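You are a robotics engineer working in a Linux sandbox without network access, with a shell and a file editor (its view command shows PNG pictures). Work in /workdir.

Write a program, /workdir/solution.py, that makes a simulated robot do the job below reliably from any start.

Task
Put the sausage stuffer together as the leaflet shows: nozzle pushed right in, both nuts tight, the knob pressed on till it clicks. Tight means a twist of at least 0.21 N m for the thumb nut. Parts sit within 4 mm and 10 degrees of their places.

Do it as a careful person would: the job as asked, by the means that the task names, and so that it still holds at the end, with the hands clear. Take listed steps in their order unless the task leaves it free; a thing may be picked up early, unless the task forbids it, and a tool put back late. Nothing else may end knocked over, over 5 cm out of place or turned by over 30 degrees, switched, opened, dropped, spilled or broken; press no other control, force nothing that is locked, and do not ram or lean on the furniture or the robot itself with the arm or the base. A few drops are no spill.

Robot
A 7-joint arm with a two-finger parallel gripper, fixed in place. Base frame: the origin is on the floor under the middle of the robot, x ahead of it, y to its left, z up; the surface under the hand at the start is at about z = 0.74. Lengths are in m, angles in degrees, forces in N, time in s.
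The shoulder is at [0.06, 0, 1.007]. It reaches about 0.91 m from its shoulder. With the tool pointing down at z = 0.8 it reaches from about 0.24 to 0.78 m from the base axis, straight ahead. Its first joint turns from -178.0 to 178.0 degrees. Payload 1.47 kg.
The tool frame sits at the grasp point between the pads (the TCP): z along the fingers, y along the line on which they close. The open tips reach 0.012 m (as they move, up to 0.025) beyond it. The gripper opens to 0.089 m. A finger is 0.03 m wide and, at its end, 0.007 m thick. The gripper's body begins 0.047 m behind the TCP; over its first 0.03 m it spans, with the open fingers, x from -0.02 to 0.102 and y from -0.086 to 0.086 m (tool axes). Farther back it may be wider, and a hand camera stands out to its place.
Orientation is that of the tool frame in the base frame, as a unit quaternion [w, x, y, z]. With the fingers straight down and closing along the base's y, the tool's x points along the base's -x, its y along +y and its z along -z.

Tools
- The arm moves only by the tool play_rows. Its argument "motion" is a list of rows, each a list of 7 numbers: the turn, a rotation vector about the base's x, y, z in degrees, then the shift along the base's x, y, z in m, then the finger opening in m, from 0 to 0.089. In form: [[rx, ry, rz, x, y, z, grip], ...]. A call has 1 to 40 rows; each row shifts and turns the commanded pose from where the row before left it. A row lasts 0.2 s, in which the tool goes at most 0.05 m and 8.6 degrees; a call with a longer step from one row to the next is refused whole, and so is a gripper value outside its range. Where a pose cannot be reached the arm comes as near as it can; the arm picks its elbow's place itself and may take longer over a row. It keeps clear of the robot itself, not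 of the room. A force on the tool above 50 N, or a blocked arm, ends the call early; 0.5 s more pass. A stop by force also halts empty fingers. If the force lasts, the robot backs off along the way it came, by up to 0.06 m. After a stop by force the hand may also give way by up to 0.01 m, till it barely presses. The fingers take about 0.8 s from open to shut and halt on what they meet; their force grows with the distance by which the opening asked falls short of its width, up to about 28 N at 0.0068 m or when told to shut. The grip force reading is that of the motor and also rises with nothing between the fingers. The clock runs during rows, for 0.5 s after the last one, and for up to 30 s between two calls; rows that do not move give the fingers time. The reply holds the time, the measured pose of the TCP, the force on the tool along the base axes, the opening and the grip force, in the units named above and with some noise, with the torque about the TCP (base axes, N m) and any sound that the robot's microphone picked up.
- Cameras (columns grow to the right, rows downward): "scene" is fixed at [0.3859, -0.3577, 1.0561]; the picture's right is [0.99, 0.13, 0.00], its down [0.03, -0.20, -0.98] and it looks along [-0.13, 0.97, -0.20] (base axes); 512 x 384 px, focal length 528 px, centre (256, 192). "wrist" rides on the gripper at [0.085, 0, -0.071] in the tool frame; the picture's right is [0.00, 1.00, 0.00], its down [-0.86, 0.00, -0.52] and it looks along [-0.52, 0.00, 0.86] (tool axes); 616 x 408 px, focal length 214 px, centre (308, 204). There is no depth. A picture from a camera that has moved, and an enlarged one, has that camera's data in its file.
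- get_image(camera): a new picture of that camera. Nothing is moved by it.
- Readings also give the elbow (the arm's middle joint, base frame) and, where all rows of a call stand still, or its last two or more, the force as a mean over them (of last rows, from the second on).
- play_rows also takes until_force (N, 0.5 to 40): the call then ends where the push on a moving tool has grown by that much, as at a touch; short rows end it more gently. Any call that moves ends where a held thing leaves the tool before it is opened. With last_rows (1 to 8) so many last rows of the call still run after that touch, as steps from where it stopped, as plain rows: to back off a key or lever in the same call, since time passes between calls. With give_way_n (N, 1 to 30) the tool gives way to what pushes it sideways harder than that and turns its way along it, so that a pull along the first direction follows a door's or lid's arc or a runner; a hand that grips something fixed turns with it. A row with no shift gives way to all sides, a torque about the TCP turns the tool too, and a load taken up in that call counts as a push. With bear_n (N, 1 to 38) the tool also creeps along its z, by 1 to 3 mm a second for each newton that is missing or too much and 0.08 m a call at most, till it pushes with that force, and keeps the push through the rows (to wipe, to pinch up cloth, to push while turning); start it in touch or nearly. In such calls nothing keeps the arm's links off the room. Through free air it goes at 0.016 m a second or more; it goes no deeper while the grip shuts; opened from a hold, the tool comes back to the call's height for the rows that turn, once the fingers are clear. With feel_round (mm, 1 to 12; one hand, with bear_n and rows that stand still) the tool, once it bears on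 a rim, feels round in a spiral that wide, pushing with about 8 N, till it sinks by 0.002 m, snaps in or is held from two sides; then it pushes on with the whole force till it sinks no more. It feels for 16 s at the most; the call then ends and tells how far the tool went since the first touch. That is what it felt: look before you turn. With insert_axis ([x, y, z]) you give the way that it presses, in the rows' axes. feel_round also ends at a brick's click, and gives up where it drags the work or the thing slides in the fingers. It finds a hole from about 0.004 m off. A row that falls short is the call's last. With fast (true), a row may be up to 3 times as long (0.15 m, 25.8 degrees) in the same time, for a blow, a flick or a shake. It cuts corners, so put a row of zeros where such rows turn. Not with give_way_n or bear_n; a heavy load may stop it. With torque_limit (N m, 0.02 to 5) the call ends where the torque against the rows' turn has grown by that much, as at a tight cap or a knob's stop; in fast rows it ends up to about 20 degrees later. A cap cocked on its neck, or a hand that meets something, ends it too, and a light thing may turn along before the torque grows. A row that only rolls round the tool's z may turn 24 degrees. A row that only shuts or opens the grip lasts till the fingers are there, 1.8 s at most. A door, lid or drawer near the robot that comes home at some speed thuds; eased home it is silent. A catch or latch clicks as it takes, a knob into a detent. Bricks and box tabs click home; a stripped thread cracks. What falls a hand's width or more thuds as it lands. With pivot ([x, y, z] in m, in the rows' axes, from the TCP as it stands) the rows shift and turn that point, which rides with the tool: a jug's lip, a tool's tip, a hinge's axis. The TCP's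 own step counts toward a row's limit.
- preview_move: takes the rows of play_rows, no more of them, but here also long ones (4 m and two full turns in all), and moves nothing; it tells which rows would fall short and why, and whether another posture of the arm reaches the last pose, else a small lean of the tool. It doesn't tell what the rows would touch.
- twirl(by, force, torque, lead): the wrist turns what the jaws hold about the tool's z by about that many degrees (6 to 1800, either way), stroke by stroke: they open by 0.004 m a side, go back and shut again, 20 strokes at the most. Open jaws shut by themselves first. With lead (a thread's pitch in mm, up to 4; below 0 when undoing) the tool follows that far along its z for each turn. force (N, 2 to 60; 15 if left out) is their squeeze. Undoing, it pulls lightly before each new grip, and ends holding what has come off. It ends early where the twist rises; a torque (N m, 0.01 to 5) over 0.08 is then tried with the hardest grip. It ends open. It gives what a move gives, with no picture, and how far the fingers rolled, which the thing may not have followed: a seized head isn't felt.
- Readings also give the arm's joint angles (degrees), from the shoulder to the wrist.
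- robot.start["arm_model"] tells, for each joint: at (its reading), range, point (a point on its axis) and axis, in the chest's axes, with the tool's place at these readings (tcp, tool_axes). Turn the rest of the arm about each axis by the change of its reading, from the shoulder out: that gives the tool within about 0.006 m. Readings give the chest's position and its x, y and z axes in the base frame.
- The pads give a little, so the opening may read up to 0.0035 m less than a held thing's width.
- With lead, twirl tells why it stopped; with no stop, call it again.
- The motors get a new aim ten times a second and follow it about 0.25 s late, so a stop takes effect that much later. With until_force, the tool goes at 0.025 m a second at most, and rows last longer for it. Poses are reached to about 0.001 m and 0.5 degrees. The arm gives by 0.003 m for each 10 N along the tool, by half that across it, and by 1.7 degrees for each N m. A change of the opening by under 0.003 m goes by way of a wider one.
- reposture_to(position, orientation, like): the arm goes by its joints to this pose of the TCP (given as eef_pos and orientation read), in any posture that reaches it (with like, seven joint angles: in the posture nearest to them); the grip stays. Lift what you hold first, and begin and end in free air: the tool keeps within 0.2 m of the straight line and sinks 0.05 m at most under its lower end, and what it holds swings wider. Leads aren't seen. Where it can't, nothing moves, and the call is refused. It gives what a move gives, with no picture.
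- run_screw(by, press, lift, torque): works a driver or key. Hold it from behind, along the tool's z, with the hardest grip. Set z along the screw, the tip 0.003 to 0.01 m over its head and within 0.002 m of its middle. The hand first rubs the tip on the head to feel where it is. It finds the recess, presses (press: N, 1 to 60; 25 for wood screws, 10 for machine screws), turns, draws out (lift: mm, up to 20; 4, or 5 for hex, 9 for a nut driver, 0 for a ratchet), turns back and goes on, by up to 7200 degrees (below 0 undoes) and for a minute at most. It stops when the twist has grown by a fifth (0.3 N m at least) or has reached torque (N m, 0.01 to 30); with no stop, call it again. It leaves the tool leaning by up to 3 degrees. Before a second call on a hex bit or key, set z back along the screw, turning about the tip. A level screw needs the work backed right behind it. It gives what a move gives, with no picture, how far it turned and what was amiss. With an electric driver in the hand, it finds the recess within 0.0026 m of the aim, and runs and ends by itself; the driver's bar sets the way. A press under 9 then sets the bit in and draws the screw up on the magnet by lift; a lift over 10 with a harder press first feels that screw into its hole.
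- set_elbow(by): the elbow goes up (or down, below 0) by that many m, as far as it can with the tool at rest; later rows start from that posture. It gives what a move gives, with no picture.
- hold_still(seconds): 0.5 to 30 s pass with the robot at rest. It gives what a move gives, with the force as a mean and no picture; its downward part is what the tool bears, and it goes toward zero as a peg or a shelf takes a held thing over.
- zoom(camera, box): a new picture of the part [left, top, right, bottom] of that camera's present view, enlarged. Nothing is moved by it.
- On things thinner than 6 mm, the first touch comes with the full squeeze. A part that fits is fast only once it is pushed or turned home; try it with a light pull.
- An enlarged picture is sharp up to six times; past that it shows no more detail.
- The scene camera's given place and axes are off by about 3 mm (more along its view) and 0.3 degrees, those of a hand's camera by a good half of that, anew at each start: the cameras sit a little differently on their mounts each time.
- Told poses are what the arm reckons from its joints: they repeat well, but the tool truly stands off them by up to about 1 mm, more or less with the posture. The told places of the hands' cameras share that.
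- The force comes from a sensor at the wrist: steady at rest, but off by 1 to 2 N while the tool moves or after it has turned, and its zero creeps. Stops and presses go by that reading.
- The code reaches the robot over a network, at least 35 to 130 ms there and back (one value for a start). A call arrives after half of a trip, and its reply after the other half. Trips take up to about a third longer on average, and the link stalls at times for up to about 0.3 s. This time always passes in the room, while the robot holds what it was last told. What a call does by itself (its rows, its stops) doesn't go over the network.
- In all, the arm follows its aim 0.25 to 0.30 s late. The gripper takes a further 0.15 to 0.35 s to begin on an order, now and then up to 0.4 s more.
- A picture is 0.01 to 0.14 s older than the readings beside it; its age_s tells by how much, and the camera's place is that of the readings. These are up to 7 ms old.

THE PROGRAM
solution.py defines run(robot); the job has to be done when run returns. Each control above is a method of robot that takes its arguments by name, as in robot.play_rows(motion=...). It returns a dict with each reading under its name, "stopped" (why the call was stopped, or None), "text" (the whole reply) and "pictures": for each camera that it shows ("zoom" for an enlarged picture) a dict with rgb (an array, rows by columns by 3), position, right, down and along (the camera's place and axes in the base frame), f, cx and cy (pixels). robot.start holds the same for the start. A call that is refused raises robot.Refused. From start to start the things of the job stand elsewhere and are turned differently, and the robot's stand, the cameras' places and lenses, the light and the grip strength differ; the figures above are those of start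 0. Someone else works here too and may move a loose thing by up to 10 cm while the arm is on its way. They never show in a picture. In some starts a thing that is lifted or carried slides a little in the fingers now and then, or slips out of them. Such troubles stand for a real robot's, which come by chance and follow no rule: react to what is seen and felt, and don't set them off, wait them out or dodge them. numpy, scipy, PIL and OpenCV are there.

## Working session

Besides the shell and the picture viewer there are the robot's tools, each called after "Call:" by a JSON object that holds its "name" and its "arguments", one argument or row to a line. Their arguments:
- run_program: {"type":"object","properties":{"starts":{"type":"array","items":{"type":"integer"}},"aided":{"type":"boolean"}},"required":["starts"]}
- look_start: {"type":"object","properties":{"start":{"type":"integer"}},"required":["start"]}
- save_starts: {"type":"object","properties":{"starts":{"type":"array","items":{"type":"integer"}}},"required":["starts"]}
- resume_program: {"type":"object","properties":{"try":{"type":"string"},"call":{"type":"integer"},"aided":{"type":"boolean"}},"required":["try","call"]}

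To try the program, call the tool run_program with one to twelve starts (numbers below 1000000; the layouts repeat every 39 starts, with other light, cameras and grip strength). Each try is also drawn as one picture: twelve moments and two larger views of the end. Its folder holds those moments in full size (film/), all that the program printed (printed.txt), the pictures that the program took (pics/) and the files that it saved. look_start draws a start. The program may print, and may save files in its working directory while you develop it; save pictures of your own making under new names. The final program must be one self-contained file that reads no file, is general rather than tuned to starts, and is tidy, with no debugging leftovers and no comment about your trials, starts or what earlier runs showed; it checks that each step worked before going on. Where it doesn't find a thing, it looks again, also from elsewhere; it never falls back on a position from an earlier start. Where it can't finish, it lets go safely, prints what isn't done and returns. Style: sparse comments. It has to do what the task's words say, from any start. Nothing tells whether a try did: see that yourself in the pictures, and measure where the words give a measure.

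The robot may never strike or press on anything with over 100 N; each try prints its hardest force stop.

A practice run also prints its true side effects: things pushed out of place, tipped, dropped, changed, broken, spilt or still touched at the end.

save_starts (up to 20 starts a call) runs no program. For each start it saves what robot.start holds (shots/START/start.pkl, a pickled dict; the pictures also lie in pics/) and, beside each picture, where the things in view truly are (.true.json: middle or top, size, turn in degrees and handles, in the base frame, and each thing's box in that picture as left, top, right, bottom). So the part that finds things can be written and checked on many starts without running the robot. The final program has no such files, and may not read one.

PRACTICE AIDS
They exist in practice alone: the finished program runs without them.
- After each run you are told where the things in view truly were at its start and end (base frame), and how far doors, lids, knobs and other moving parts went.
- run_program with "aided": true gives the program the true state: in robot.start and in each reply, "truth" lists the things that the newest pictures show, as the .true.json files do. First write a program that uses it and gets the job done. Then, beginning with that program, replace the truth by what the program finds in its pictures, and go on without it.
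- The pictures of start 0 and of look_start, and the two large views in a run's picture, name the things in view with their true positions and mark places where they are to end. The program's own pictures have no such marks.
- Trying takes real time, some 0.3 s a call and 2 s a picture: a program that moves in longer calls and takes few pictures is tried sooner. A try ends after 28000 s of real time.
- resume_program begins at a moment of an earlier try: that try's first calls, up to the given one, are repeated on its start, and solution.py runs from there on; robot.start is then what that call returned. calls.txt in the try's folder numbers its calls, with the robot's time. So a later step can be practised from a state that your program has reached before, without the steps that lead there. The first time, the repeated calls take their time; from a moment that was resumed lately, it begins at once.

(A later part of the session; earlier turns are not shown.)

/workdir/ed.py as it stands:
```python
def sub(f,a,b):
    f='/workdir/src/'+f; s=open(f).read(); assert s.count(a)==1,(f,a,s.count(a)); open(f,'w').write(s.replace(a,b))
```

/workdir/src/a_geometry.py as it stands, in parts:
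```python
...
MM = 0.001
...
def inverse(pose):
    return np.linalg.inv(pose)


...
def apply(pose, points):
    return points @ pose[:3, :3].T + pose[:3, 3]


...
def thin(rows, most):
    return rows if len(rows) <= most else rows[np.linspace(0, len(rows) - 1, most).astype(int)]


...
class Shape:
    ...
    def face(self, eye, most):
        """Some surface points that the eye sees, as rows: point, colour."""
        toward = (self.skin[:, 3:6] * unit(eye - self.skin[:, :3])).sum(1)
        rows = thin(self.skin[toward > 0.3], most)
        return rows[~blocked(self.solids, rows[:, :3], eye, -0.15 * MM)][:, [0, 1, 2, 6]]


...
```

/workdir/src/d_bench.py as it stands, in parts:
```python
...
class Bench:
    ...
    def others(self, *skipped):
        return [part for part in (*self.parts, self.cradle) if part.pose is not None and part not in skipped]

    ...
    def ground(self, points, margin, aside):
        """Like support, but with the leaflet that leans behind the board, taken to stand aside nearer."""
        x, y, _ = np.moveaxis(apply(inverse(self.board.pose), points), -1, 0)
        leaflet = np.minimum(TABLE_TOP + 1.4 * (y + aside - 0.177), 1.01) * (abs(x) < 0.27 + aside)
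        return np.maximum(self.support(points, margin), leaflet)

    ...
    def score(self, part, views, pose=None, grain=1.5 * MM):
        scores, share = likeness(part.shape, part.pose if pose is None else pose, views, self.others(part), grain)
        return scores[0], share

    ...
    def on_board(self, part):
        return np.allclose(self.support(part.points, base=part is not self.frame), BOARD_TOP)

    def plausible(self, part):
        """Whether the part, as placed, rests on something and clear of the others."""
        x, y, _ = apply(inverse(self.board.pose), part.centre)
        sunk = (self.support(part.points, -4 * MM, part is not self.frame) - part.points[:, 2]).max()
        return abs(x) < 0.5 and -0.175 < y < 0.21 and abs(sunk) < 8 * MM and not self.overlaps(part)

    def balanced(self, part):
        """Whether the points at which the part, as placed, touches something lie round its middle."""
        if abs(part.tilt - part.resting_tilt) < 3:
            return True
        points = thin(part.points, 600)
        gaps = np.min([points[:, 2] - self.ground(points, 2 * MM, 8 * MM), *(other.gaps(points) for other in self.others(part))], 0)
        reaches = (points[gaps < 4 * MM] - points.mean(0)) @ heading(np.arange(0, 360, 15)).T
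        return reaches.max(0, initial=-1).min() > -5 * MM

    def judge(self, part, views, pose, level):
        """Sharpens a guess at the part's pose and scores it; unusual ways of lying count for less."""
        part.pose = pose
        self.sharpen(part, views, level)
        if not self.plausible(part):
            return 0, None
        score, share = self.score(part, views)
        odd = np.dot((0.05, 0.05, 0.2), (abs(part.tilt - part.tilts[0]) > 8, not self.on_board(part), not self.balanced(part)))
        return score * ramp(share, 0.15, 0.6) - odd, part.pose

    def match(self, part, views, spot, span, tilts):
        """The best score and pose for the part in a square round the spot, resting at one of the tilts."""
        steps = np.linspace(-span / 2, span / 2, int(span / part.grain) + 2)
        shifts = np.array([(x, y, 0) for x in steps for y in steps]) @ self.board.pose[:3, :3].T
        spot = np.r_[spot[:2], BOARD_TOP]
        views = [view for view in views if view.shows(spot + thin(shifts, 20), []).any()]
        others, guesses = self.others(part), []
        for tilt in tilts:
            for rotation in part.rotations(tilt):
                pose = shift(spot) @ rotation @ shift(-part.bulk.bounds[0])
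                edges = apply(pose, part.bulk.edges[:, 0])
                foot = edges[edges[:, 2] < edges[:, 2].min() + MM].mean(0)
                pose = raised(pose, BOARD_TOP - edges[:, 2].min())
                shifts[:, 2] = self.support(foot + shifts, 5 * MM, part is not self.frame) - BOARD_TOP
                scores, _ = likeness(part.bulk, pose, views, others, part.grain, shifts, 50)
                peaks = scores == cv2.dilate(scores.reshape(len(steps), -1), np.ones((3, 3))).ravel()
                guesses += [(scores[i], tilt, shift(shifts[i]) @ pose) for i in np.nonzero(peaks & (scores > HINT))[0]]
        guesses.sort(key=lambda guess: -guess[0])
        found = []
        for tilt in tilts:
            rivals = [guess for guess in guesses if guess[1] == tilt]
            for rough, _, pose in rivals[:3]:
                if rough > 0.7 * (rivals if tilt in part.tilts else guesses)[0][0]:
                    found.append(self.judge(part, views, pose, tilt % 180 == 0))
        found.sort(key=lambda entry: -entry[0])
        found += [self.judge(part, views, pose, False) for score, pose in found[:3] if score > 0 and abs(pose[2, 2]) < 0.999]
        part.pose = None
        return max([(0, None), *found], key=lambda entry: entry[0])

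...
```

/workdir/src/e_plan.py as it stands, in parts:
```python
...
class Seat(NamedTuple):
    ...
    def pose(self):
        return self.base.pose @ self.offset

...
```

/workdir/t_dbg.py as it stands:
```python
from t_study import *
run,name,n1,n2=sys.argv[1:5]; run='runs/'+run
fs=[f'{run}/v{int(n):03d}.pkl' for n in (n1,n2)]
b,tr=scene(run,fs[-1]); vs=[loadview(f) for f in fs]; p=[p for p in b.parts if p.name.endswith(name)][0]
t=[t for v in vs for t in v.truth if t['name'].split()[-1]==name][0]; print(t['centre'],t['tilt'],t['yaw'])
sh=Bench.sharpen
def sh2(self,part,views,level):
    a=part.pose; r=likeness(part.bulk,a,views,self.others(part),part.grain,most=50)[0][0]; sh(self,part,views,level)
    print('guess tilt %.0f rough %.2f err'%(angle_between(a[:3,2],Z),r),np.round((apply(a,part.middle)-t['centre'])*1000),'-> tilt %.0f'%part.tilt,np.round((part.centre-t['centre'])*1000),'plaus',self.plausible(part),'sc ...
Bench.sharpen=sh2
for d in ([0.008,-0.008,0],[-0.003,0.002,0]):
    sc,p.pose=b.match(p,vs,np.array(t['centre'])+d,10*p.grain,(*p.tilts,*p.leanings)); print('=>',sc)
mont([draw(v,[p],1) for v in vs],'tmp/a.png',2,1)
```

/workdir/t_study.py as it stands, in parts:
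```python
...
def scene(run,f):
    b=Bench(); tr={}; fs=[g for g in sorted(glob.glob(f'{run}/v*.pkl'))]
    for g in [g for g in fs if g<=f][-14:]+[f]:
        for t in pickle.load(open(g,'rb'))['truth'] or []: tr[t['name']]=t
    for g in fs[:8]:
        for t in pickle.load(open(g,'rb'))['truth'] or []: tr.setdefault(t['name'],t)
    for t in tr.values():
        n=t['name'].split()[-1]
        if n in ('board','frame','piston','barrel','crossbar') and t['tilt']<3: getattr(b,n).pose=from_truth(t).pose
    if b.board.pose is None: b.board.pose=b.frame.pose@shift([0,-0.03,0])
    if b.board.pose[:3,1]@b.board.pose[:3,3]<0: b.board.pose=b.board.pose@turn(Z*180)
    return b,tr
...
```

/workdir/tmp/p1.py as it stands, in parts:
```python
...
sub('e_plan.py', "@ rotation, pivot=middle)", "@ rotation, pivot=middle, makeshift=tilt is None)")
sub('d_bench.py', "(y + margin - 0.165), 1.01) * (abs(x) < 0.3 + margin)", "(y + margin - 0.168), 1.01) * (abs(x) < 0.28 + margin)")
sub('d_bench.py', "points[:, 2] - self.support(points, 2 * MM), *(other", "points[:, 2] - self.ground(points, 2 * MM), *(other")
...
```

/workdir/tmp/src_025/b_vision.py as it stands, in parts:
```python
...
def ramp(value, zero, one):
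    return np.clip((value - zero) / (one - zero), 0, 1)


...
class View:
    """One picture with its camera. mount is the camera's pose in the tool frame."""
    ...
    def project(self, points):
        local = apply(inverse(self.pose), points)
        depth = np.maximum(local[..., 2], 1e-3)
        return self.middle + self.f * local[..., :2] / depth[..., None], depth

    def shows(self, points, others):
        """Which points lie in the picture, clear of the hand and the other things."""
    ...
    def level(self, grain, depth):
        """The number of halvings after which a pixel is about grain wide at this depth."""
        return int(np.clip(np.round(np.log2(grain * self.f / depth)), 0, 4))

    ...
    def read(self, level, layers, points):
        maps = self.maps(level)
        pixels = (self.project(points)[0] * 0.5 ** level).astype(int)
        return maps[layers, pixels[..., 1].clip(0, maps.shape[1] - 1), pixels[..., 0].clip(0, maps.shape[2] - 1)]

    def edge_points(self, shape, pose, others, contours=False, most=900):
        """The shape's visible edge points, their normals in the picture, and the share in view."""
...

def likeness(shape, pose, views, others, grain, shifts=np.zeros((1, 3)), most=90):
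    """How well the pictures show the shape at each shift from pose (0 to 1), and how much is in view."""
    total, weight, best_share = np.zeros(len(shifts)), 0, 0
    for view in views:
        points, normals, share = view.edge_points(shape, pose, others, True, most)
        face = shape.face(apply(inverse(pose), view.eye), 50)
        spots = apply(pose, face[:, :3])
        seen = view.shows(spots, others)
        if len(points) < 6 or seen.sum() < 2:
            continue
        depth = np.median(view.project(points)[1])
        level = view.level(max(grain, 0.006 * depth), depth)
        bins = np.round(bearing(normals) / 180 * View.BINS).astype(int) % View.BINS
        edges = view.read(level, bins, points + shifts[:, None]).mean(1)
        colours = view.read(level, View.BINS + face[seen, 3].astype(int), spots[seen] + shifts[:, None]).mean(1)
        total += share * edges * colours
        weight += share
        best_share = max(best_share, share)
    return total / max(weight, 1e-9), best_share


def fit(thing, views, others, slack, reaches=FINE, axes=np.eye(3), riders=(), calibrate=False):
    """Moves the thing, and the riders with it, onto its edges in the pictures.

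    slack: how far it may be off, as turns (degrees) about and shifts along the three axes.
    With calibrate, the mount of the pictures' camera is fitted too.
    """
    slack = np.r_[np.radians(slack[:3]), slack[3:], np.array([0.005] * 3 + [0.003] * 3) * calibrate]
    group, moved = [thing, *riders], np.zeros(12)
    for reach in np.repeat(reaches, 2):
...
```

View /workdir/tmp/a.png

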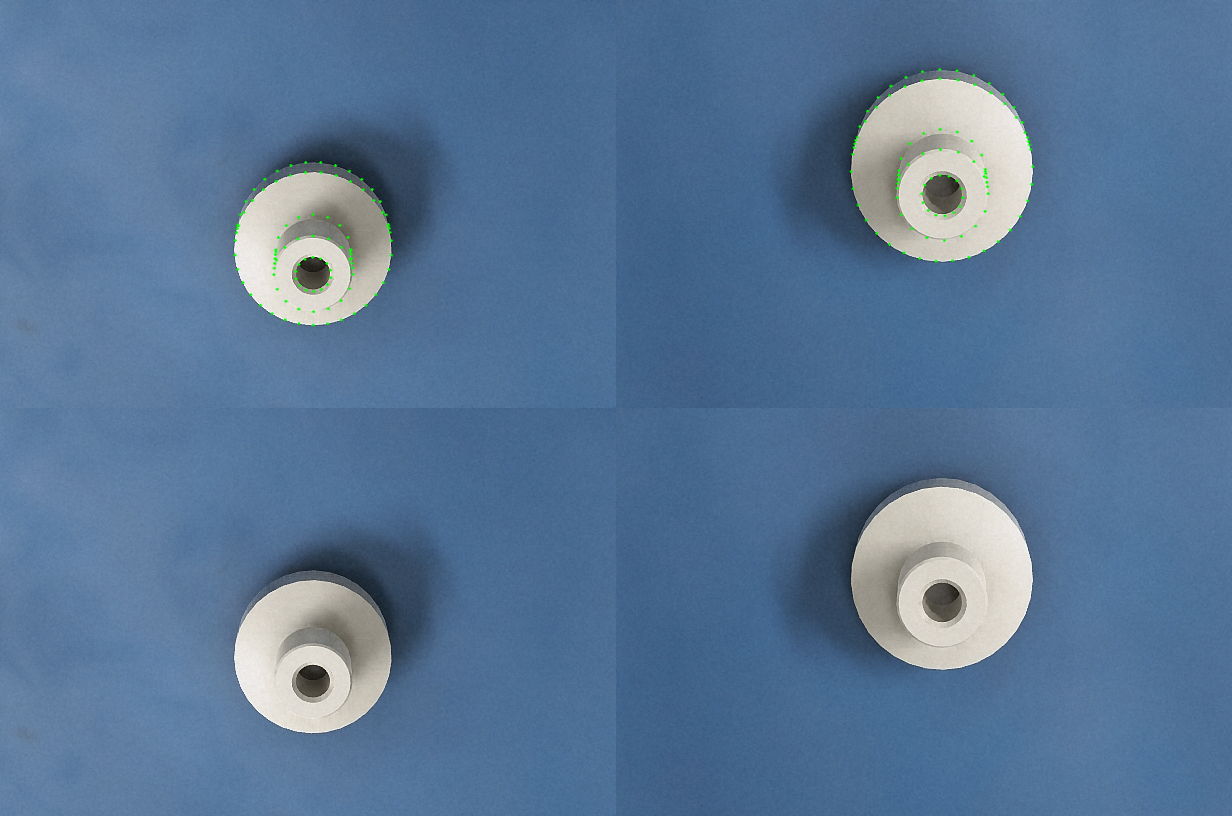

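```bash
cd /workdir && cat runs/025_start50/printed.txt | head; grep -v "^  #" runs/025_start50/log.txt | sed -n 1,60p | cut -c1-170 | grep -v "candidate" | tail -42; echo; cat runs/025_start51/printed.txt | head -8;  grep -v "^  #" runs/025_start51/log.txt | cut -c1-170 | grep  "nozzle\|barrel" | head -40
```

```text
trying again: the barrel is not where it was
trying again: the part slipped out of the fingers
trying again: the barrel does not sit right
DROP piston [0.494 0.051 1.037]
trying again: test drop
trying again: the piston could not be taken where it lay
Stopped: not to be seen: piston. Not done: piston in the barrel, crossbar on the posts, first nut tight, second nut tight, stop ring on the rod, knob clicked on
   free fit 0.0 0.2
   @ barrel studied 0.58 c=[305.3 241.7 809. ] tilt=0.0 yaw=-94.2 ERR=[ 1.3  1.7 -0. ] true tilt=0 yaw=-87.0
   @ barrel refit 0.58 moved 1.4 c=[305.  240.3 809. ] tilt=0.0 yaw=-86.7 ERR=[ 1.   0.3 -0. ] true tilt=0 yaw=-87.0
   @ barrel gripped, 119 edges c=[304.9 240.3 809.1] tilt=0.3 yaw=-86.7 ERR=[0.9 0.3 0.1] true tilt=0 yaw=-87.0
   hold barrel 0.93 [-0. -0. -0.] [-0.  0. -0.]
   @ barrel held c=[304.8 239.9 839.3] tilt=0.3 yaw=-86.7 ERR=[ 0.8 -0.1  0.3] true tilt=0 yaw=-87.0
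   free fit 0.03 0.1
   @ barrel studied 0.58 c=[502.9 263.5 809. ] tilt=0.0 yaw=-105.9 ERR=[ 0.9  1.5 -0. ] true tilt=0 yaw=-98.0
   @ barrel refit 0.60 moved 0.4 c=[502.9 263.9 809. ] tilt=0.0 yaw=-105.6 ERR=[ 0.9  1.9 -0. ] true tilt=0 yaw=-98.0
   @ barrel gripped, 119 edges c=[502.8 263.9 809. ] tilt=0.1 yaw=-105.6 ERR=[0.8 1.9 0. ] true tilt=0 yaw=-98.0
   hold barrel 0.83 [-0.  0. -0.] [-0. -0. -0.]
   @ barrel held c=[502.5 264.2 838.9] tilt=0.1 yaw=-105.6 ERR=[ 1.5  1.2 -0.1] true tilt=0 yaw=-98.0
   hold barrel 0.79 [ 0. -0. -0.] [0. 0. 0.]
   @ barrel held c=[418.8  89.8 852.3] tilt=0.3 yaw=-90.0 ERR=[-0.2  1.8  0.3] true tilt=0 yaw=-83.0
   @ frame assembly 0.83 0.48 c=[429.9  89.9 830.5] tilt=0.0 yaw=-89.9 ERR=[-0.1 -0.1  0.5] true tilt=0 yaw=-90.0
   @ frame as base c=[429.9  89.9 830.5] tilt=0.0 yaw=-89.9 ERR=[-0.1 -0.1  0.5] true tilt=0 yaw=-90.0
   short barrel -0.1
   @ frame assembly 0.75 0.67 c=[430.3  89.9 830.5] tilt=0.0 yaw=-89.9 ERR=[ 0.3 -0.1  0.5] true tilt=0 yaw=-90.0
   verify barrel [-0.2  0.1  6.4] [-0.  -1.  -0.9] 0.67
   @ barrel verified c=[419.1  87.8 822.1] tilt=0.2 yaw=-83.5 ERR=[ 1.1 -0.2 -0.9] true tilt=0 yaw=-83.0
   @ barrel refit 0.64 moved 0.5 c=[418.9  87.3 822.1] tilt=0.2 yaw=-83.7 ERR=[ 0.9 -0.7 -0.9] true tilt=0 yaw=-83.0
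   @ barrel gripped, 119 edges c=[418.6  87.3 822.1] tilt=0.3 yaw=-83.7 ERR=[ 0.6 -0.7 -0.9] true tilt=0 yaw=-83.0
   hold barrel 0.86 [-0. -0.  0.] [ 0. -0.  0.]
   @ barrel held c=[418.3  87.5 851.6] tilt=0.3 yaw=-83.7 ERR=[ 0.3 -1.5 -1.4] true tilt=0 yaw=-83.0
   hold barrel 0.79 [-0.  0.  0.] [0. 0. 0.]
   @ barrel held c=[418.9  89.7 851.8] tilt=0.3 yaw=-90.0 ERR=[-0.1 -1.3 -1.2] true tilt=0 yaw=-89.0
   @ frame assembly 0.87 0.48 c=[429.9  89.6 830.5] tilt=0.0 yaw=-89.9 ERR=[-0.1 -0.4  0.5] true tilt=0 yaw=-90.0
   @ frame as base c=[429.9  89.6 830.5] tilt=0.0 yaw=-89.9 ERR=[-0.1 -0.4  0.5] true tilt=0 yaw=-90.0
   short barrel -0.9
   @ frame assembly 0.71 0.67 c=[430.2  90.  830.5] tilt=0.0 yaw=-90.0 ERR=[ 0.2 -0.   0.5] true tilt=0 yaw=-90.0
   verify barrel [ 0.1 -0.1  0.7] [ 0.6  0.7 -0.4] 0.69
   @ barrel verified c=[419.3  90.4 822.6] tilt=0.1 yaw=-89.3 ERR=[ 0.3 -0.6 -0.4] true tilt=0 yaw=-89.0
   @ barrel seated c=[419.3  90.3 823. ] tilt=0.0 yaw=-89.4 ERR=[ 0.3 -0.7  0. ] true tilt=0 yaw=-89.0
STEP nozzle pushed in
   @ nozzle refit 0.84 moved 0.4 c=[385.  359.4 770.9] tilt=90.3 yaw=-89.8 ERR=[-1.  -0.6 -0.1] true tilt=90 yaw=-90.0
   @ nozzle gripped, 65 edges c=[385.  359.5 770.9] tilt=90.3 yaw=-89.7 ERR=[-1.  -0.5 -0.1] true tilt=90 yaw=-90.0
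   hold nozzle 0.95 [ 0. -0.  0.] [0. 0. 0.]
   @ nozzle held c=[384.6 358.6 800.9] tilt=90.3 yaw=-89.7 ERR=[-1.4 -0.4 -0.1] true tilt=90 yaw=-90.0
   hold nozzle 0.83 [  0.  -12.5   0.7] [-1.4 -0.4 -5.5]
   @ nozzle held c=[321.3  88.8 783.8] tilt=102.7 yaw=-89.8 ERR=[ 0.3 -0.2 -1.2] true tilt=103 yaw=-89.0
   @ barrel as base c=[419.2  90.1 823. ] tilt=0.0 yaw=-89.4 ERR=[ 0.2 -0.9  0. ] true tilt=0 yaw=-89.0
   short nozzle -1.1

trying again: the barrel is not where it was
trying again: the nozzle is not to be seen in its place
DROP crossbar [ 0.524 -0.152  0.827]
trying again: test drop
DROP first nut [ 0.519 -0.107  0.912]
trying again: test drop
trying again: the part slipped out of the fingers
trying again: the first nut could not be taken where it lay
STEP barrel in the frame
   @ barrel candidate 0.55 c=[307.9  -2.3 809. ] tilt=0.0 yaw=-161.1 ERR=[-0.1  0.7  0. ] true tilt=0 yaw=-162.0
   @ barrel studied 0.48 c=[304.7  -5.1 809. ] tilt=0.0 yaw=-139.2 ERR=[-3.3 -2.1 -0. ] true tilt=0 yaw=-162.0
   @ nozzle candidate 0.80 c=[434.  310.7 771.5] tilt=90.6 yaw=-90.3 ERR=[-2.   0.7  0.5] true tilt=90 yaw=-90.0
   @ barrel refit 0.24 moved 5.5 c=[309.3  -2.1 809. ] tilt=0.0 yaw=-139.5 ERR=[-64.7  17.9  -0. ] true tilt=0 yaw=-165.0
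   @ barrel studied 0.35 c=[323.2   6.4 813.2] tilt=6.3 yaw=-90.0 ERR=[-50.8  26.4   4.2] true tilt=0 yaw=-165.0
   @ barrel candidate 0.53 c=[373.8 -20.1 809. ] tilt=0.0 yaw=-165.1 ERR=[-0.2 -0.1 -0. ] true tilt=0 yaw=-165.0
   @ barrel studied 0.69 c=[373.7 -20.6 809. ] tilt=0.0 yaw=-165.0 ERR=[-0.3 -0.6 -0. ] true tilt=0 yaw=-165.0
   @ barrel refit 0.65 moved 0.8 c=[374.5 -20.3 809. ] tilt=0.0 yaw=-164.9 ERR=[ 0.5 -0.3 -0. ] true tilt=0 yaw=-165.0
   @ barrel gripped, 123 edges c=[374.5 -20.3 809. ] tilt=0.1 yaw=-164.9 ERR=[ 0.5 -0.3  0. ] true tilt=0 yaw=-165.0
   hold barrel 0.93 [ 0.  0. -0.] [-0.  0. -0.]
   @ barrel held c=[374.8 -20.1 838.6] tilt=0.1 yaw=-164.9 ERR=[ 0.8 -0.1 -0.4] true tilt=0 yaw=-165.0
   hold barrel 0.85 [-0.  0. -0.] [-0. -0.  0.]
   @ barrel held c=[467.4  40.3 852.1] tilt=0.2 yaw=-90.2 ERR=[0.4 1.3 0.1] true tilt=0 yaw=-90.0
   short barrel 0.0
   verify barrel [ 0.1  0.  -0.3] [-0.4 -0.4 -0.5] 0.67
   @ barrel verified c=[468.4  39.9 822.5] tilt=0.1 yaw=-90.4 ERR=[ 0.4 -0.1 -0.5] true tilt=0 yaw=-90.0
   @ barrel seated c=[468.4  39.9 823. ] tilt=0.0 yaw=-90.5 ERR=[ 0.4 -0.1  0. ] true tilt=0 yaw=-90.0
STEP nozzle pushed in
   @ nozzle refit 0.85 moved 1.7 c=[435.  309.7 770.6] tilt=90.4 yaw=-90.1 ERR=[-1.  -0.3 -0.4] true tilt=90 yaw=-90.0
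   @ nozzle gripped, 68 edges c=[435.  309.9 770.6] tilt=90.4 yaw=-90.1 ERR=[-1.  -0.1 -0.4] true tilt=90 yaw=-90.0
   hold nozzle 0.97 [-0.  0. -0.] [0. 0. 0.]
   @ nozzle held c=[434.7 309.8 800.7] tilt=90.4 yaw=-90.2 ERR=[-1.3 -0.2 -0.3] true tilt=90 yaw=-90.0
   verify nozzle [-0.1 -2.7  1.7] [-16.3  -1.5  11.2] 0.16
   @ nozzle verified c=[386.2  37.4 797.2] tilt=92.7 yaw=-88.6 ERR=[12.2 10.4 32.2] true tilt=95 yaw=-76.0
   @ nozzle candidate 0.70 c=[372.6  27.2 766.4] tilt=94.9 yaw=-93.6 ERR=[-1.4  0.2  1.4] true tilt=95 yaw=-76.0
   @ nozzle studied 0.73 c=[372.3  27.1 767.5] tilt=94.9 yaw=-93.9 ERR=[-1.7  0.1  2.5] true tilt=95 yaw=-76.0
   @ nozzle refit 0.84 moved 0.4 c=[372.2  27.  767.2] tilt=94.5 yaw=-93.8 ERR=[-1.8 -0.   2.2] true tilt=95 yaw=-76.0
   @ nozzle gripped, 50 edges c=[372.2  26.9 767.2] tilt=94.5 yaw=-93.8 ERR=[-1.8 -0.1  2.2] true tilt=95 yaw=-77.0
   hold nozzle 1.0 [-0.  0.  0.] [ 0. -0. -0.]
   @ nozzle held c=[371.6  26.8 797.5] tilt=94.6 yaw=-93.8 ERR=[-2.4  0.8  2.5] true tilt=95 yaw=-76.0
   hold nozzle 1.0 [-0. -0.  0.] [ 0. -0.  0.]
   @ nozzle held c=[369.7  40.8 787.6] tilt=90.0 yaw=-90.4 ERR=[-2.3 -0.2  2.6] true tilt=90 yaw=-90.0
   @ barrel as base c=[468.3  39.6 823. ] tilt=0.0 yaw=-90.4 ERR=[ 0.3 -0.4  0. ] true tilt=0 yaw=-90.0
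   short nozzle -0.2
   verify nozzle [-0.  -4.1  0.1] [ 0.8 -0.   0.7] 0.81
   @ nozzle verified c=[403.5  40.6 785.7] tilt=94.1 yaw=-90.6 ERR=[-0.5  0.6  1.7] true tilt=94 yaw=-74.0
STEP piston in the barrel
   @ barrel as base c=[468.  40. 823.] tilt=0.0 yaw=-90.3 ERR=[-1. -0.  0.] true tilt=0 yaw=-90.0
```

```bash
cd /workdir && export OMP_NUM_THREADS=1; cp -r src tmp/src_026pre; cat > /tmp/e.py <<'E'
from ed import sub
sub('b_vision.py','''def fit(thing, views,''','''def stray_edges(shape, pose, views, others):
    """How much of the shape's surface shows edges in the pictures where it should be smooth."""
    strengths = [[0]]
    for view in views:
        spots = apply(pose, shape.face(apply(inverse(pose), view.eye), 300)[:, :3])
        pixels, depth = view.project(spots)
        edges = view.project(view.edge_points(shape, pose, [])[0])[0]
        apart = np.linalg.norm(pixels[:, None] - edges, axis=2).min(1, initial=np.inf) * depth / view.f
        smooth = spots[view.shows(spots, others) & (apart > 3 * MM)]
        strengths.append(view.read(view.level(0.7 * MM, depth.mean()), slice(View.BINS), smooth).max(0))
    return np.concatenate(strengths).mean()


def fit(thing, views,''')
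E
PYTHONPATH=.:$PYTHONPATH python3 /tmp/e.py
python3 - <<'E'
import re
s=open('t_study.py').read()
s=s.replace("    for g in fs[:8]:\n","    for g in fs[:8]+fs:\n").replace("""        for t in pickle.load(open(g,'rb'))['truth'] or []: tr.setdefault(t['name'],t)""","""        if g not in fs[:8] and any('board' in k for k in tr): break
        for t in pickle.load(open(g,'rb'))['truth'] or []: tr.setdefault(t['name'],t)""")
open('t_study.py','w').write(s)
s=open('t_dbg.py').read()
s=s.replace("'score %.2f %.2f'%self.score(part,views))","'bal',self.balanced(part),'score %.2f %.2f'%self.score(part,views),'stray %.2f'%stray_edges(part.shape,part.pose,views,self.others(part)))")
open('t_dbg.py','w').write(s)
E
python3 t_dbg.py 025_start48 knob 522 524 | head -34; python3 t_dbg.py 025_start48 nut 213 215 | head -30
```

```text
[0.524, 0.169, 0.771] 180 -1.0
guess tilt 0 rough 0.60 err [-0.  2.  0.] -> tilt 0 [-1. -0.  0.] plaus True bal True score 0.55 1.00 stray 0.47
guess tilt 57 rough 0.77 err [-0.  2.  1.] -> tilt 57 [-1.  2. -4.] plaus True bal True score 0.71 1.00 stray 0.42
guess tilt 57 rough 0.79 err [ 2. -3.  1.] -> tilt 58 [ 1. -3. -3.] plaus True bal True score 0.77 1.00 stray 0.39
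guess tilt 57 rough 0.75 err [-0.  2.  1.] -> tilt 55 [-2.  2. -3.] plaus True bal True score 0.82 1.00 stray 0.46
guess tilt 180 rough 0.75 err [-2.  0.  0.] -> tilt 180 [-0. -0.  0.] plaus True bal True score 0.74 1.00 stray 0.29
guess tilt 90 rough 0.45 err [-0.  2.  4.] -> tilt 76 [-1.  2. -5.] plaus True bal True score 0.64 1.00 stray 0.33
guess tilt 90 rough 0.49 err [ 2. -3.  4.] -> tilt 80 [ 1. -2. -6.] plaus False bal True score 0.64 1.00 stray 0.25
guess tilt 90 rough 0.49 err [2. 0. 4.] -> tilt 77 [ 1. -1. -7.] plaus False bal True score 0.56 1.00 stray 0.31
guess tilt 14 rough 0.58 err [-0.  2.  2.] -> tilt 19 [-0.  1. -8.] plaus False bal True score 0.94 1.00 stray 0.42
guess tilt 14 rough 0.55 err [-0.  2.  2.] -> tilt 19 [-1.  1. -8.] plaus False bal True score 0.93 1.00 stray 0.40
guess tilt 14 rough 0.52 err [-0.  2.  2.] -> tilt 23 [ 1.  1. -8.] plaus False bal True score 0.94 1.00 stray 0.43
guess tilt 28 rough 0.60 err [-0.  2.  3.] -> tilt 24 [ 1.  0. -8.] plaus False bal True score 0.94 1.00 stray 0.42
guess tilt 28 rough 0.61 err [-0.  2.  3.] -> tilt 19 [-1.  1. -8.] plaus False bal True score 0.94 1.00 stray 0.40
guess tilt 28 rough 0.64 err [-0.  2.  3.] -> tilt 21 [-1.  1. -7.] plaus False bal True score 0.94 1.00 stray 0.37
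guess tilt 45 rough 0.77 err [-0.  2.  2.] -> tilt 44 [-1.  2. -5.] plaus True bal True score 0.82 1.00 stray 0.39
guess tilt 45 rough 0.79 err [-0.  2.  2.] -> tilt 43 [-1.  2. -5.] plaus True bal True score 0.81 1.00 stray 0.37
guess tilt 45 rough 0.72 err [-2.  0.  2.] -> tilt 52 [-3.  1. -1.] plaus True bal True score 0.83 1.00 stray 0.40
guess tilt 68 rough 0.61 err [-0.  2.  2.] -> tilt 61 [-1.  1.  1.] plaus True bal True score 0.75 1.00 stray 0.45
guess tilt 68 rough 0.63 err [ 2. -3.  2.] -> tilt 63 [ 1. -2.  1.] plaus True bal True score 0.76 1.00 stray 0.43
guess tilt 68 rough 0.59 err [-2.  0.  2.] -> tilt 62 [-2.  1.  1.] plaus True bal True score 0.72 1.00 stray 0.39
guess tilt 82 rough 0.48 err [-2.  0.  4.] -> tilt 79 [-2. -2. -6.] plaus False bal True score 0.57 1.00 stray 0.34
guess tilt 115 rough 0.42 err [2. 3. 7.] -> tilt 131 [ 2.  2. -2.] plaus False bal True score 0.67 1.00 stray 0.34
guess tilt 135 rough 0.56 err [2. 3. 6.] -> tilt 150 [ 1.  2. -0.] plaus True bal True score 0.71 1.00 stray 0.30
guess tilt 135 rough 0.55 err [2. 3. 6.] -> tilt 149 [2. 2. 0.] plaus True bal True score 0.75 1.00 stray 0.28
guess tilt 135 rough 0.58 err [3. 2. 6.] -> tilt 148 [ 2.  1. -1.] plaus True bal True score 0.75 1.00 stray 0.31
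guess tilt 157 rough 0.74 err [-0.  2.  4.] -> tilt 168 [-1.  1.  0.] plaus True bal True score 0.72 1.00 stray 0.23
guess tilt 157 rough 0.73 err [-0.  2.  4.] -> tilt 167 [-1.  1.  0.] plaus True bal True score 0.73 1.00 stray 0.24
guess tilt 157 rough 0.77 err [-0.  2.  4.] -> tilt 168 [-1.  1.  0.] plaus True bal True score 0.71 1.00 stray 0.27
guess tilt 52 rough 0.84 err [-3.  1. -1.] -> tilt 58 [-2.  1. -4.] plaus True bal True score 0.77 1.00 stray 0.43
guess tilt 44 rough 0.84 err [-1.  2. -5.] -> tilt 44 [-1.  2. -5.] plaus True bal True score 0.83 1.00 stray 0.39
guess tilt 55 rough 0.82 err [-2.  2. -3.] -> tilt 52 [-1.  2. -2.] plaus True bal True score 0.86 1.00 stray 0.36
=> 0.8063466629831992
guess tilt 0 rough 0.60 err [-1.  2.  0.] -> tilt 0 [-1. -0.  0.] plaus True bal True score 0.55 1.00 stray 0.47
[0.26, 0.247, 0.763] 0 176.0
guess tilt 0 rough 0.60 err [ -0.   2. -14.] -> tilt 0 [ -1.  -0. -14.] plaus False bal True score 0.60 1.00 stray 0.26
guess tilt 90 rough 0.30 err [-0.  2. -8.] -> tilt 79 [ 0.  0. -9.] plaus False bal True score 0.36 1.00 stray 0.35
guess tilt 90 rough 0.30 err [-0.  2. -8.] -> tilt 80 [ 0.  0. -7.] plaus False bal True score 0.35 1.00 stray 0.32
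guess tilt 90 rough 0.28 err [-0.  2. -8.] -> tilt 104 [  2.   0. -15.] plaus False bal True score 0.28 1.00 stray 0.29
guess tilt 47 rough 0.56 err [  3.   5. -11.] -> tilt 4 [ 0. -0. -0.] plaus False bal False score 0.92 1.00 stray 0.00
guess tilt 47 rough 0.62 err [  3.   5. -11.] -> tilt 15 [ -1.   3. -15.] plaus False bal True score 0.61 1.00 stray 0.25
guess tilt 47 rough 0.50 err [ -2.   0. -11.] -> tilt 38 [ -3.   2. -14.] plaus False bal True score 0.57 1.00 stray 0.43
guess tilt 180 rough 0.31 err [ -0.   2. -14.] -> tilt 180 [ -1.   4. -14.] plaus False bal True score 0.29 1.00 stray 0.61
guess tilt 180 rough 0.30 err [  3.  -2. -14.] -> tilt 180 [  3.  -6. -14.] plaus False bal True score 0.23 1.00 stray 0.26
guess tilt 14 rough 0.59 err [  2.   0. -12.] -> tilt 4 [ 0. -0. -0.] plaus False bal False score 0.94 1.00 stray 0.00
guess tilt 14 rough 0.59 err [  2.   0. -12.] -> tilt 3 [ 0. -0. -0.] plaus False bal False score 0.92 1.00 stray 0.00
guess tilt 14 rough 0.56 err [ -0.  -2. -12.] -> tilt 3 [-0. -0. -0.] plaus False bal False score 0.92 1.00 stray 0.00
guess tilt 28 rough 0.62 err [ -0.   2. -11.] -> tilt 3 [ 0. -0. -0.] plaus False bal False score 0.93 1.00 stray 0.00
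guess tilt 28 rough 0.58 err [ -0.   2. -11.] -> tilt 3 [ 0. -0.  0.] plaus False bal False score 0.94 1.00 stray 0.00
guess tilt 28 rough 0.56 err [ -0.   2. -11.] -> tilt 14 [ -2.   2. -15.] plaus False bal True score 0.57 1.00 stray 0.34
guess tilt 68 rough 0.51 err [ 5. -6. -9.] -> tilt 67 [ 6. -7. -9.] plaus False bal True score 0.50 1.00 stray 0.14
guess tilt 68 rough 0.47 err [ 2. -6. -9.] -> tilt 52 [ 0. -4.  2.] plaus False bal False score 0.68 1.00 stray 0.13
guess tilt 68 rough 0.50 err [ 3. -8. -9.] -> tilt 71 [ 6. -8. -9.] plaus False bal True score 0.47 1.00 stray 0.14
=> 0
guess tilt 0 rough 0.63 err [ -1.   2. -14.] -> tilt 0 [ -1.   4. -14.] plaus False bal True score 0.59 1.00 stray 0.35
guess tilt 90 rough 0.30 err [ 7.  0. -8.] -> tilt 83 [ 6. -1.  2.] plaus False bal False score 0.40 1.00 stray 0.23
guess tilt 90 rough 0.31 err [ 5.  2. -8.] -> tilt 94 [5. 2. 3.] plaus False bal False score 0.33 1.00 stray 0.31
guess tilt 90 rough 0.35 err [ 2. -4. -8.] -> tilt 72 [ 2. -5.  1.] plaus False bal False score 0.52 1.00 stray 0.08
guess tilt 47 rough 0.60 err [  3.   4. -11.] -> tilt 17 [ -1.   3. -19.] plaus False bal True score 0.59 1.00 stray 0.31
guess tilt 47 rough 0.63 err [  3.  -3. -11.] -> tilt 3 [ 0. -1. -0.] plaus False bal True score 0.94 1.00 stray 0.00
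guess tilt 47 rough 0.66 err [ -5.   2. -11.] -> tilt 2 [-0. -0. -0.] plaus False bal True score 0.92 1.00 stray 0.00
guess tilt 180 rough 0.31 err [ -3.   4. -14.] -> tilt 180 [ -1.   4. -14.] plaus False bal True score 0.30 1.00 stray 0.60
guess tilt 180 rough 0.29 err [  2.  -1. -14.] -> tilt 180 [  3.  -5. -14.] plaus False bal True score 0.22 1.00 stray 0.28
guess tilt 14 rough 0.65 err [ -1.   2. -12.] -> tilt 5 [ -3.   1. -15.] plaus False bal True score 0.61 1.00 stray 0.23
```

```bash
cd /workdir && export OMP_NUM_THREADS=1; cp tmp/src_026pre/b_vision.py src/; cat > /tmp/e.py <<'E'
from ed import sub
sub('b_vision.py','''def likeness(shape, pose, views, others, grain, shifts=np.zeros((1, 3)), most=90):''','''def likeness(shape, pose, views, others, grain, shifts=np.zeros((1, 3)), most=90, contours=True):''')
sub('b_vision.py','''view.edge_points(shape, pose, others, True, most)''','''view.edge_points(shape, pose, others, contours, most)''')
E
PYTHONPATH=.:$PYTHONPATH python3 /tmp/e.py
sed -i "s/'stray %.2f'%stray_edges(part.shape,part.pose,views,self.others(part))/'all %.2f %.2f'%tuple(likeness(part.shape,part.pose,views,self.others(part),g*MM,most=300,contours=False)[0][0] for g in (1.5,0.7))/" t_dbg.py
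python3 t_dbg.py 025_start48 knob 522 524 | head -34; python3 - <<'E'
from t_study import *
for r in ('025_start48','025_start49'):
  for g in sorted(glob.glob(f'runs/{r}/v*.pkl'))[:40]:
    for t in pickle.load(open(g,'rb'))['truth'] or []:
        if 'board' in t['name']: print(g,t); break
    else: continue
    break
E
```

```text
[0.524, 0.169, 0.771] 180 -1.0
guess tilt 0 rough 0.60 err [-0.  2.  0.] -> tilt 0 [-1. -0.  0.] plaus True bal True score 0.55 1.00 all 0.52 0.52
guess tilt 57 rough 0.77 err [-0.  2.  1.] -> tilt 57 [-1.  2. -4.] plaus True bal True score 0.71 1.00 all 0.56 0.56
guess tilt 57 rough 0.79 err [ 2. -3.  1.] -> tilt 58 [ 1. -3. -3.] plaus True bal True score 0.77 1.00 all 0.61 0.61
guess tilt 57 rough 0.75 err [-0.  2.  1.] -> tilt 55 [-2.  2. -3.] plaus True bal True score 0.82 1.00 all 0.61 0.61
guess tilt 180 rough 0.75 err [-2.  0.  0.] -> tilt 180 [-0. -0.  0.] plaus True bal True score 0.74 1.00 all 0.78 0.78
guess tilt 90 rough 0.45 err [-0.  2.  4.] -> tilt 76 [-1.  2. -5.] plaus True bal True score 0.64 1.00 all 0.52 0.52
guess tilt 90 rough 0.49 err [ 2. -3.  4.] -> tilt 80 [ 1. -2. -6.] plaus False bal True score 0.64 1.00 all 0.51 0.51
guess tilt 90 rough 0.49 err [2. 0. 4.] -> tilt 77 [ 1. -1. -7.] plaus False bal True score 0.56 1.00 all 0.42 0.42
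guess tilt 14 rough 0.58 err [-0.  2.  2.] -> tilt 19 [-0.  1. -8.] plaus False bal True score 0.94 1.00 all 0.71 0.71
guess tilt 14 rough 0.55 err [-0.  2.  2.] -> tilt 19 [-1.  1. -8.] plaus False bal True score 0.93 1.00 all 0.67 0.67
guess tilt 14 rough 0.52 err [-0.  2.  2.] -> tilt 23 [ 1.  1. -8.] plaus False bal True score 0.94 1.00 all 0.71 0.71
guess tilt 28 rough 0.60 err [-0.  2.  3.] -> tilt 24 [ 1.  0. -8.] plaus False bal True score 0.94 1.00 all 0.71 0.71
guess tilt 28 rough 0.61 err [-0.  2.  3.] -> tilt 19 [-1.  1. -8.] plaus False bal True score 0.94 1.00 all 0.67 0.67
guess tilt 28 rough 0.64 err [-0.  2.  3.] -> tilt 21 [-1.  1. -7.] plaus False bal True score 0.94 1.00 all 0.68 0.68
guess tilt 45 rough 0.77 err [-0.  2.  2.] -> tilt 44 [-1.  2. -5.] plaus True bal True score 0.82 1.00 all 0.63 0.63
guess tilt 45 rough 0.79 err [-0.  2.  2.] -> tilt 43 [-1.  2. -5.] plaus True bal True score 0.81 1.00 all 0.62 0.62
guess tilt 45 rough 0.72 err [-2.  0.  2.] -> tilt 52 [-3.  1. -1.] plaus True bal True score 0.83 1.00 all 0.63 0.63
guess tilt 68 rough 0.61 err [-0.  2.  2.] -> tilt 61 [-1.  1.  1.] plaus True bal True score 0.75 1.00 all 0.58 0.58
guess tilt 68 rough 0.63 err [ 2. -3.  2.] -> tilt 63 [ 1. -2.  1.] plaus True bal True score 0.76 1.00 all 0.59 0.59
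guess tilt 68 rough 0.59 err [-2.  0.  2.] -> tilt 62 [-2.  1.  1.] plaus True bal True score 0.72 1.00 all 0.56 0.56
guess tilt 82 rough 0.48 err [-2.  0.  4.] -> tilt 79 [-2. -2. -6.] plaus False bal True score 0.57 1.00 all 0.43 0.43
guess tilt 115 rough 0.42 err [2. 3. 7.] -> tilt 131 [ 2.  2. -2.] plaus False bal True score 0.67 1.00 all 0.57 0.57
guess tilt 135 rough 0.56 err [2. 3. 6.] -> tilt 150 [ 1.  2. -0.] plaus True bal True score 0.71 1.00 all 0.61 0.61
guess tilt 135 rough 0.55 err [2. 3. 6.] -> tilt 149 [2. 2. 0.] plaus True bal True score 0.75 1.00 all 0.61 0.61
guess tilt 135 rough 0.58 err [3. 2. 6.] -> tilt 148 [ 2.  1. -1.] plaus True bal True score 0.75 1.00 all 0.61 0.61
guess tilt 157 rough 0.74 err [-0.  2.  4.] -> tilt 168 [-1.  1.  0.] plaus True bal True score 0.72 1.00 all 0.64 0.64
guess tilt 157 rough 0.73 err [-0.  2.  4.] -> tilt 167 [-1.  1.  0.] plaus True bal True score 0.73 1.00 all 0.63 0.63
guess tilt 157 rough 0.77 err [-0.  2.  4.] -> tilt 168 [-1.  1.  0.] plaus True bal True score 0.71 1.00 all 0.62 0.62
guess tilt 52 rough 0.84 err [-3.  1. -1.] -> tilt 58 [-2.  1. -4.] plaus True bal True score 0.77 1.00 all 0.60 0.60
guess tilt 44 rough 0.84 err [-1.  2. -5.] -> tilt 44 [-1.  2. -5.] plaus True bal True score 0.83 1.00 all 0.64 0.64
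guess tilt 55 rough 0.82 err [-2.  2. -3.] -> tilt 52 [-1.  2. -2.] plaus True bal True score 0.86 1.00 all 0.63 0.63
=> 0.8063466629831992
guess tilt 0 rough 0.60 err [-1.  2.  0.] -> tilt 0 [-1. -0.  0.] plaus True bal True score 0.55 1.00 all 0.52 0.52
runs/025_start48/v003.pkl {'name': 'long blue board', 'centre': [0.29, 0.417, 0.756], 'size': [0.88, 0.3, 0.032], 'yaw': -45.0, 'tilt': 0, 'foot_top_z': [0.74, 0.772]}
runs/025_start49/v003.pkl {'name': 'long blue board', 'centre': [0.45, 0.14, 0.756], 'size': [0.88, 0.3, 0.032], 'yaw': -90.0, 'tilt': 0, 'foot_top_z': [0.74, 0.772]}
```

```bash
cd /workdir && export OMP_NUM_THREADS=1; python3 - <<'E'
from t_study import *
b,tr=scene('runs/025_start48','runs/025_start48/v215.pkl')
print(np.round(b.board.pose,3)); print([ (k,t['centre'],t['yaw']) for k,t in tr.items()])
E
```

```text
[[ 0.707  0.707  0.     0.461]
 [-0.707  0.707  0.     0.588]
 [ 0.     0.     1.     0.754]
 [ 0.     0.     0.     1.   ]]
[('stuffer barrel', [0.303, 0.431, 0.823], -47.0), ('stuffer nozzle', [0.255, 0.387, 0.784], 137.0), ('stuffer piston', [0.312, 0.438, 0.856], -148.0), ('stuffer crossbar', [0.312, 0.438, 0.885], 135.0), ('stop ring', [0.162, 0.417, 0.763], 27.0), ('thumb nut', [0.359, 0.226, 0.763], -3.0), ('palm knob', [0.411, 0.093, 0.771], -50.0), ('stuffer frame', [0.311, 0.439, 0.83], -45.0), ('long blue board', [0.29, 0.417, 0.756], -45.0), ('sausage stuffer leaflet', [0.481, 0.608, 0.873], -45.0), ('long green board', [0.461, 0.588, 0.536], -45.0)]
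```

```bash
cd /workdir && export OMP_NUM_THREADS=1; python3 - <<'E'
s=open('t_study.py').read()
s=s.replace("        n=t['name'].split()[-1]\n","        n=t['name'].split()[-1]\n        if 'green' in t['name']: continue\n").replace("any('board' in k for k in tr)","any('blue board' in k for k in tr)")
open('t_study.py','w').write(s)
E
cat > /tmp/e.py <<'E'
from ed import sub
sub('d_bench.py','''    def balanced(self, part):
        """Whether the points at which the part, as placed, touches something lie round its middle."""
        if abs(part.tilt - part.resting_tilt) < 3:
            return True
        points = thin(part.points, 600)
        gaps = np.min([points[:, 2] - self.ground(points, 2 * MM, 8 * MM), *(other.gaps(points) for other in self.others(part))], 0)
        reaches''','''    def in_the_open(self, part):
        return np.ptp(self.ground(part.points, 0, 8 * MM)) == 0 and \\
            all(other.gaps(part.points).min() > 3 * MM for other in self.others(part))

    def balanced(self, part):
        """Whether the points at which the part, as placed, touches something lie round its middle."""
        if abs(part.tilt - part.resting_tilt) < 3:
            return True
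        points = thin(part.points, 600)
        heights = points[:, 2] - self.ground(points, 2 * MM, 8 * MM)
        gaps = np.min([heights, *(other.gaps(points) for other in self.others(part))], 0)
        reaches''')
sub('d_bench.py','''        if not self.plausible(part):
            return 0, None
        score, share = self.score(part, views)
        odd = np.dot((0.05, 0.05, 0.2), (abs(part.tilt - part.tilts[0]) > 8, not self.on_board(part), not self.balanced(part)))
        return score * ramp(share, 0.15, 0.6) - odd, part.pose
''','''        needless_tilt = not level and abs(part.pose[2, 2]) > 0.985 and self.in_the_open(part)
        if needless_tilt or not self.plausible(part):
            return 0, None
        score, share = self.score(part, views)
        score = (score + 2 * likeness(part.shape, part.pose, views, self.others(part), 1.5 * MM, most=200, contours=False)[0][0]) / 3
        oddities = not level, abs(part.tilt - part.tilts[0]) > 8, not self.on_board(part), not self.balanced(part)
        return score * ramp(share, 0.15, 0.6) - np.dot(oddities, (0.03 * (part.tilts[0] == 0), 0.02, 0.03, 0.15)), part.pose
''')
sub('d_bench.py','''        found += [self.judge(part, views, pose, False) for score, pose in found[:3] if score > 0 and abs(pose[2, 2]) < 0.999]
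''','''        found += [self.judge(part, views, pose, False) for score, pose in found[:3] if score > 0]
''')
E
PYTHONPATH=.:$PYTHONPATH python3 /tmp/e.py; time python3 t_study.py runs/025_start{41,42,43,46,47,48,49,50,51,53} > tmp/study025b.txt; tail -1 tmp/study025b.txt; grep BAD tmp/study025b.txt
```

```text
148 168
BAD 025_start41/v322.pkl second nut near=True old=0.63 new=0.62 err=2 tilt=9/0 1s
BAD 025_start41/v342.pkl second nut near=True old=0.62 new=0.59 err=1 tilt=11/0 1s
BAD 025_start42/v265.pkl second nut near=True old=0.63 new=0.66 err=2 tilt=0/21 1s
BAD 025_start42/v287.pkl second nut near=True old=0.66 new=0.65 err=3 tilt=0/21 1s
BAD 025_start42/v298.pkl second nut near=True old=0.67 new=0.66 err=2 tilt=0/21 1s
BAD 025_start42/v311.pkl second nut near=True old=0.64 new=0.65 err=2 tilt=0/21 1s
BAD 025_start49/v048.pkl barrel near=False old=0.26 new=0.42 err=70 tilt=6/30 5s
BAD 025_start49/v052.pkl barrel near=True old=0.60 new=0.60 err=23 tilt=29/30 7s
BAD 025_start49/v169.pkl piston near=True old=0.35 new=0.45 err=24 tilt=83/63 3s
BAD 025_start49/v195.pkl piston near=True old=0.36 new=0.42 err=22 tilt=80/63 3s
BAD 025_start50/v184.pkl piston near=True old=0.50 new=0.51 err=14 tilt=106/98 3s
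BAD 025_start50/v226.pkl piston near=True old=0.51 new=0.56 err=20 tilt=110/98 3s
BAD 025_start50/v230.pkl piston near=True old=0.51 new=0.50 err=1 tilt=98/98 3s
BAD 025_start50/v258.pkl piston near=True old=0.49 new=0.49 err=1 tilt=98/98 3s
BAD 025_start50/v262.pkl piston near=True old=0.51 new=0.51 err=1 tilt=98/98 3s
BAD 025_start51/v300.pkl first nut near=True old=0.66 new=0.63 err=3 tilt=19/10 1s
BAD 025_start51/v317.pkl first nut near=True old=0.64 new=0.61 err=4 tilt=32/9 1s
BAD 025_start53/v138.pkl crossbar near=True old=0.87 new=0.86 err=3 tilt=3/17 2s
BAD 025_start53/v156.pkl crossbar near=True old=0.87 new=0.86 err=3 tilt=5/17 2s
BAD 025_start53/v176.pkl crossbar near=True old=0.85 new=0.83 err=1 tilt=20/29 2s
real	3m12.376s
user	6m19.612s
sys	0m1.248s
```

```bash
cd /workdir && awk '{print}' tmp/study025b.txt | sed 's/025_start//; s/.pkl//' | grep "near=True" | awk '{printf "%s\n",$0}' | grep -v "near=False" | sed 's/near=True //' | grep -i "knob\|first nut\|barrel\|nozzle" | cut -c1-75 | column -c 230 | head -70; echo; grep "near=False" tmp/study025b.txt | grep -o "[a-z]* near=False old=[0-9.]* new=[0-9.-]*" | sort -t= -k4 -r | head -12
```

```text
knob near=False old=0.36 new=0.46
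barrel near=False old=0.26 new=0.42
piston near=False old=0.43 new=0.40
piston near=False old=0.41 new=0.40
knob near=False old=0.29 new=0.36
knob near=False old=0.28 new=0.36
piston near=False old=0.37 new=0.35
piston near=False old=0.36 new=0.35
piston near=False old=0.35 new=0.35
piston near=False old=0.31 new=0.34
knob near=False old=0.31 new=0.34
knob near=False old=0.29 new=0.34bash: column: command not found
```

```bash
cd /workdir && python3 - <<'E'
import re,collections
d=collections.defaultdict(list)
for l in open('tmp/study025b.txt'):
    m=re.match(r'(ok |BAD) \S+ (.*) near=True old=(\S+) new=(\S+) err=(\S+) tilt=(\S+)',l)
    if m: d[m[2].split()[-1]].append(f'{m[3][1:]}>{m[4][1:]}({m[6]})')
for k,v in d.items(): print(k,' '.join(v))
E
grep "knob near=False old=0.36" tmp/study025b.txt
```

```text
crossbar .83>.86(0/0) .83>.86(0/0) .93>.94(0/0) .92>.94(0/0) .90>.93(0/0) .88>.87(0/0) .91>.94(0/0) .87>.86(3/17) .87>.86(5/17) .85>.83(20/29) .98>.98(0/0) .99>.99(0/0)
barrel .53>.56(0/0) .65>.66(0/0) .57>.60(0/0) .58>.60(0/0) .64>.66(0/0) .64>.66(0/0) .57>.61(0/0) .62>.65(0/0) .56>.61(0/0) .53>.56(0/0) .66>.68(0/0) .64>.64(0/0) .60>.60(29/30) .52>.56(0/0) .57>.62(0/0) .58>.63(0/0) .58>.62(0/0) .48>.55(0/0) .69>.71(0/0) .61>.63(0/0)
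ring .99>.98(0/0) .98>.97(0/0) .97>.97(0/0) .94>.94(0/0) .93>.93(0/0) .98>.97(0/0) .91>.92(0/0) .94>.93(0/0)
nut .88>.86(0/0) .71>.70(23/19) .64>.64(17/12) .59>.61(16/10) .65>.65(14/7) .60>.62(15/9) .63>.62(9/0) .62>.59(11/0) .73>.68(57/57) .65>.64(22/21) .63>.66(0/21) .65>.66(14/21) .66>.65(0/21) .67>.66(0/21) .64>.65(0/21) .63>.66(14/21) .67>.62(87/90) .65>.63(87/90) .66>.61(86/90) .67>.62(86/90) .67>.62(86/90) .70>.65(87/90) .65>.62(86/90) .68>.64(87/90) .85>.83(2/0) .91>.89(0/0) .90>.88(0/0) .84>.84(0/0) .89>.86(3/0) .90>.87(2/0) .86>.83(0/0) .90>.87(0/0) .90>.88(0/0) .88>.86(0/0) .91>.88(0/0) .89>.88(0/0) .91>.89(0/0) .89>.88(0/0) .81>.79(43/43) .96>.94(0/0) .91>.83(42/42) .62>.64(32/32) .61>.59(34/34) .62>.61(16/10) .66>.63(19/10) .64>.61(32/9) .55>.57(14/9)
nozzle .78>.77(95/95) .80>.74(96/95) .79>.76(90/90) .85>.80(90/90) .84>.80(90/90) .80>.77(90/90) .83>.78(90/90) .85>.80(90/90) .81>.78(90/90) .64>.71(99/99) .84>.77(95/95) .83>.76(95/95) .77>.72(96/95) .73>.71(95/95)
piston .58>.57(92/93) .79>.75(0/0) .70>.67(0/0) .75>.75(0/0) .35>.45(83/63) .36>.42(80/63) .60>.59(100/100) .50>.51(106/98) .51>.56(110/98) .51>.50(98/98) .49>.49(98/98) .51>.51(98/98) .79>.77(0/0)
knob .93>.87(0/0) .93>.87(0/0) .94>.86(0/0) .81>.76(180/180) .86>.77(180/180) .80>.74(180/180) .80>.74(180/180)
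ok  025_start48/v619.pkl knob near=False old=0.36 new=0.46 err=932 tilt=88/180 2s
```

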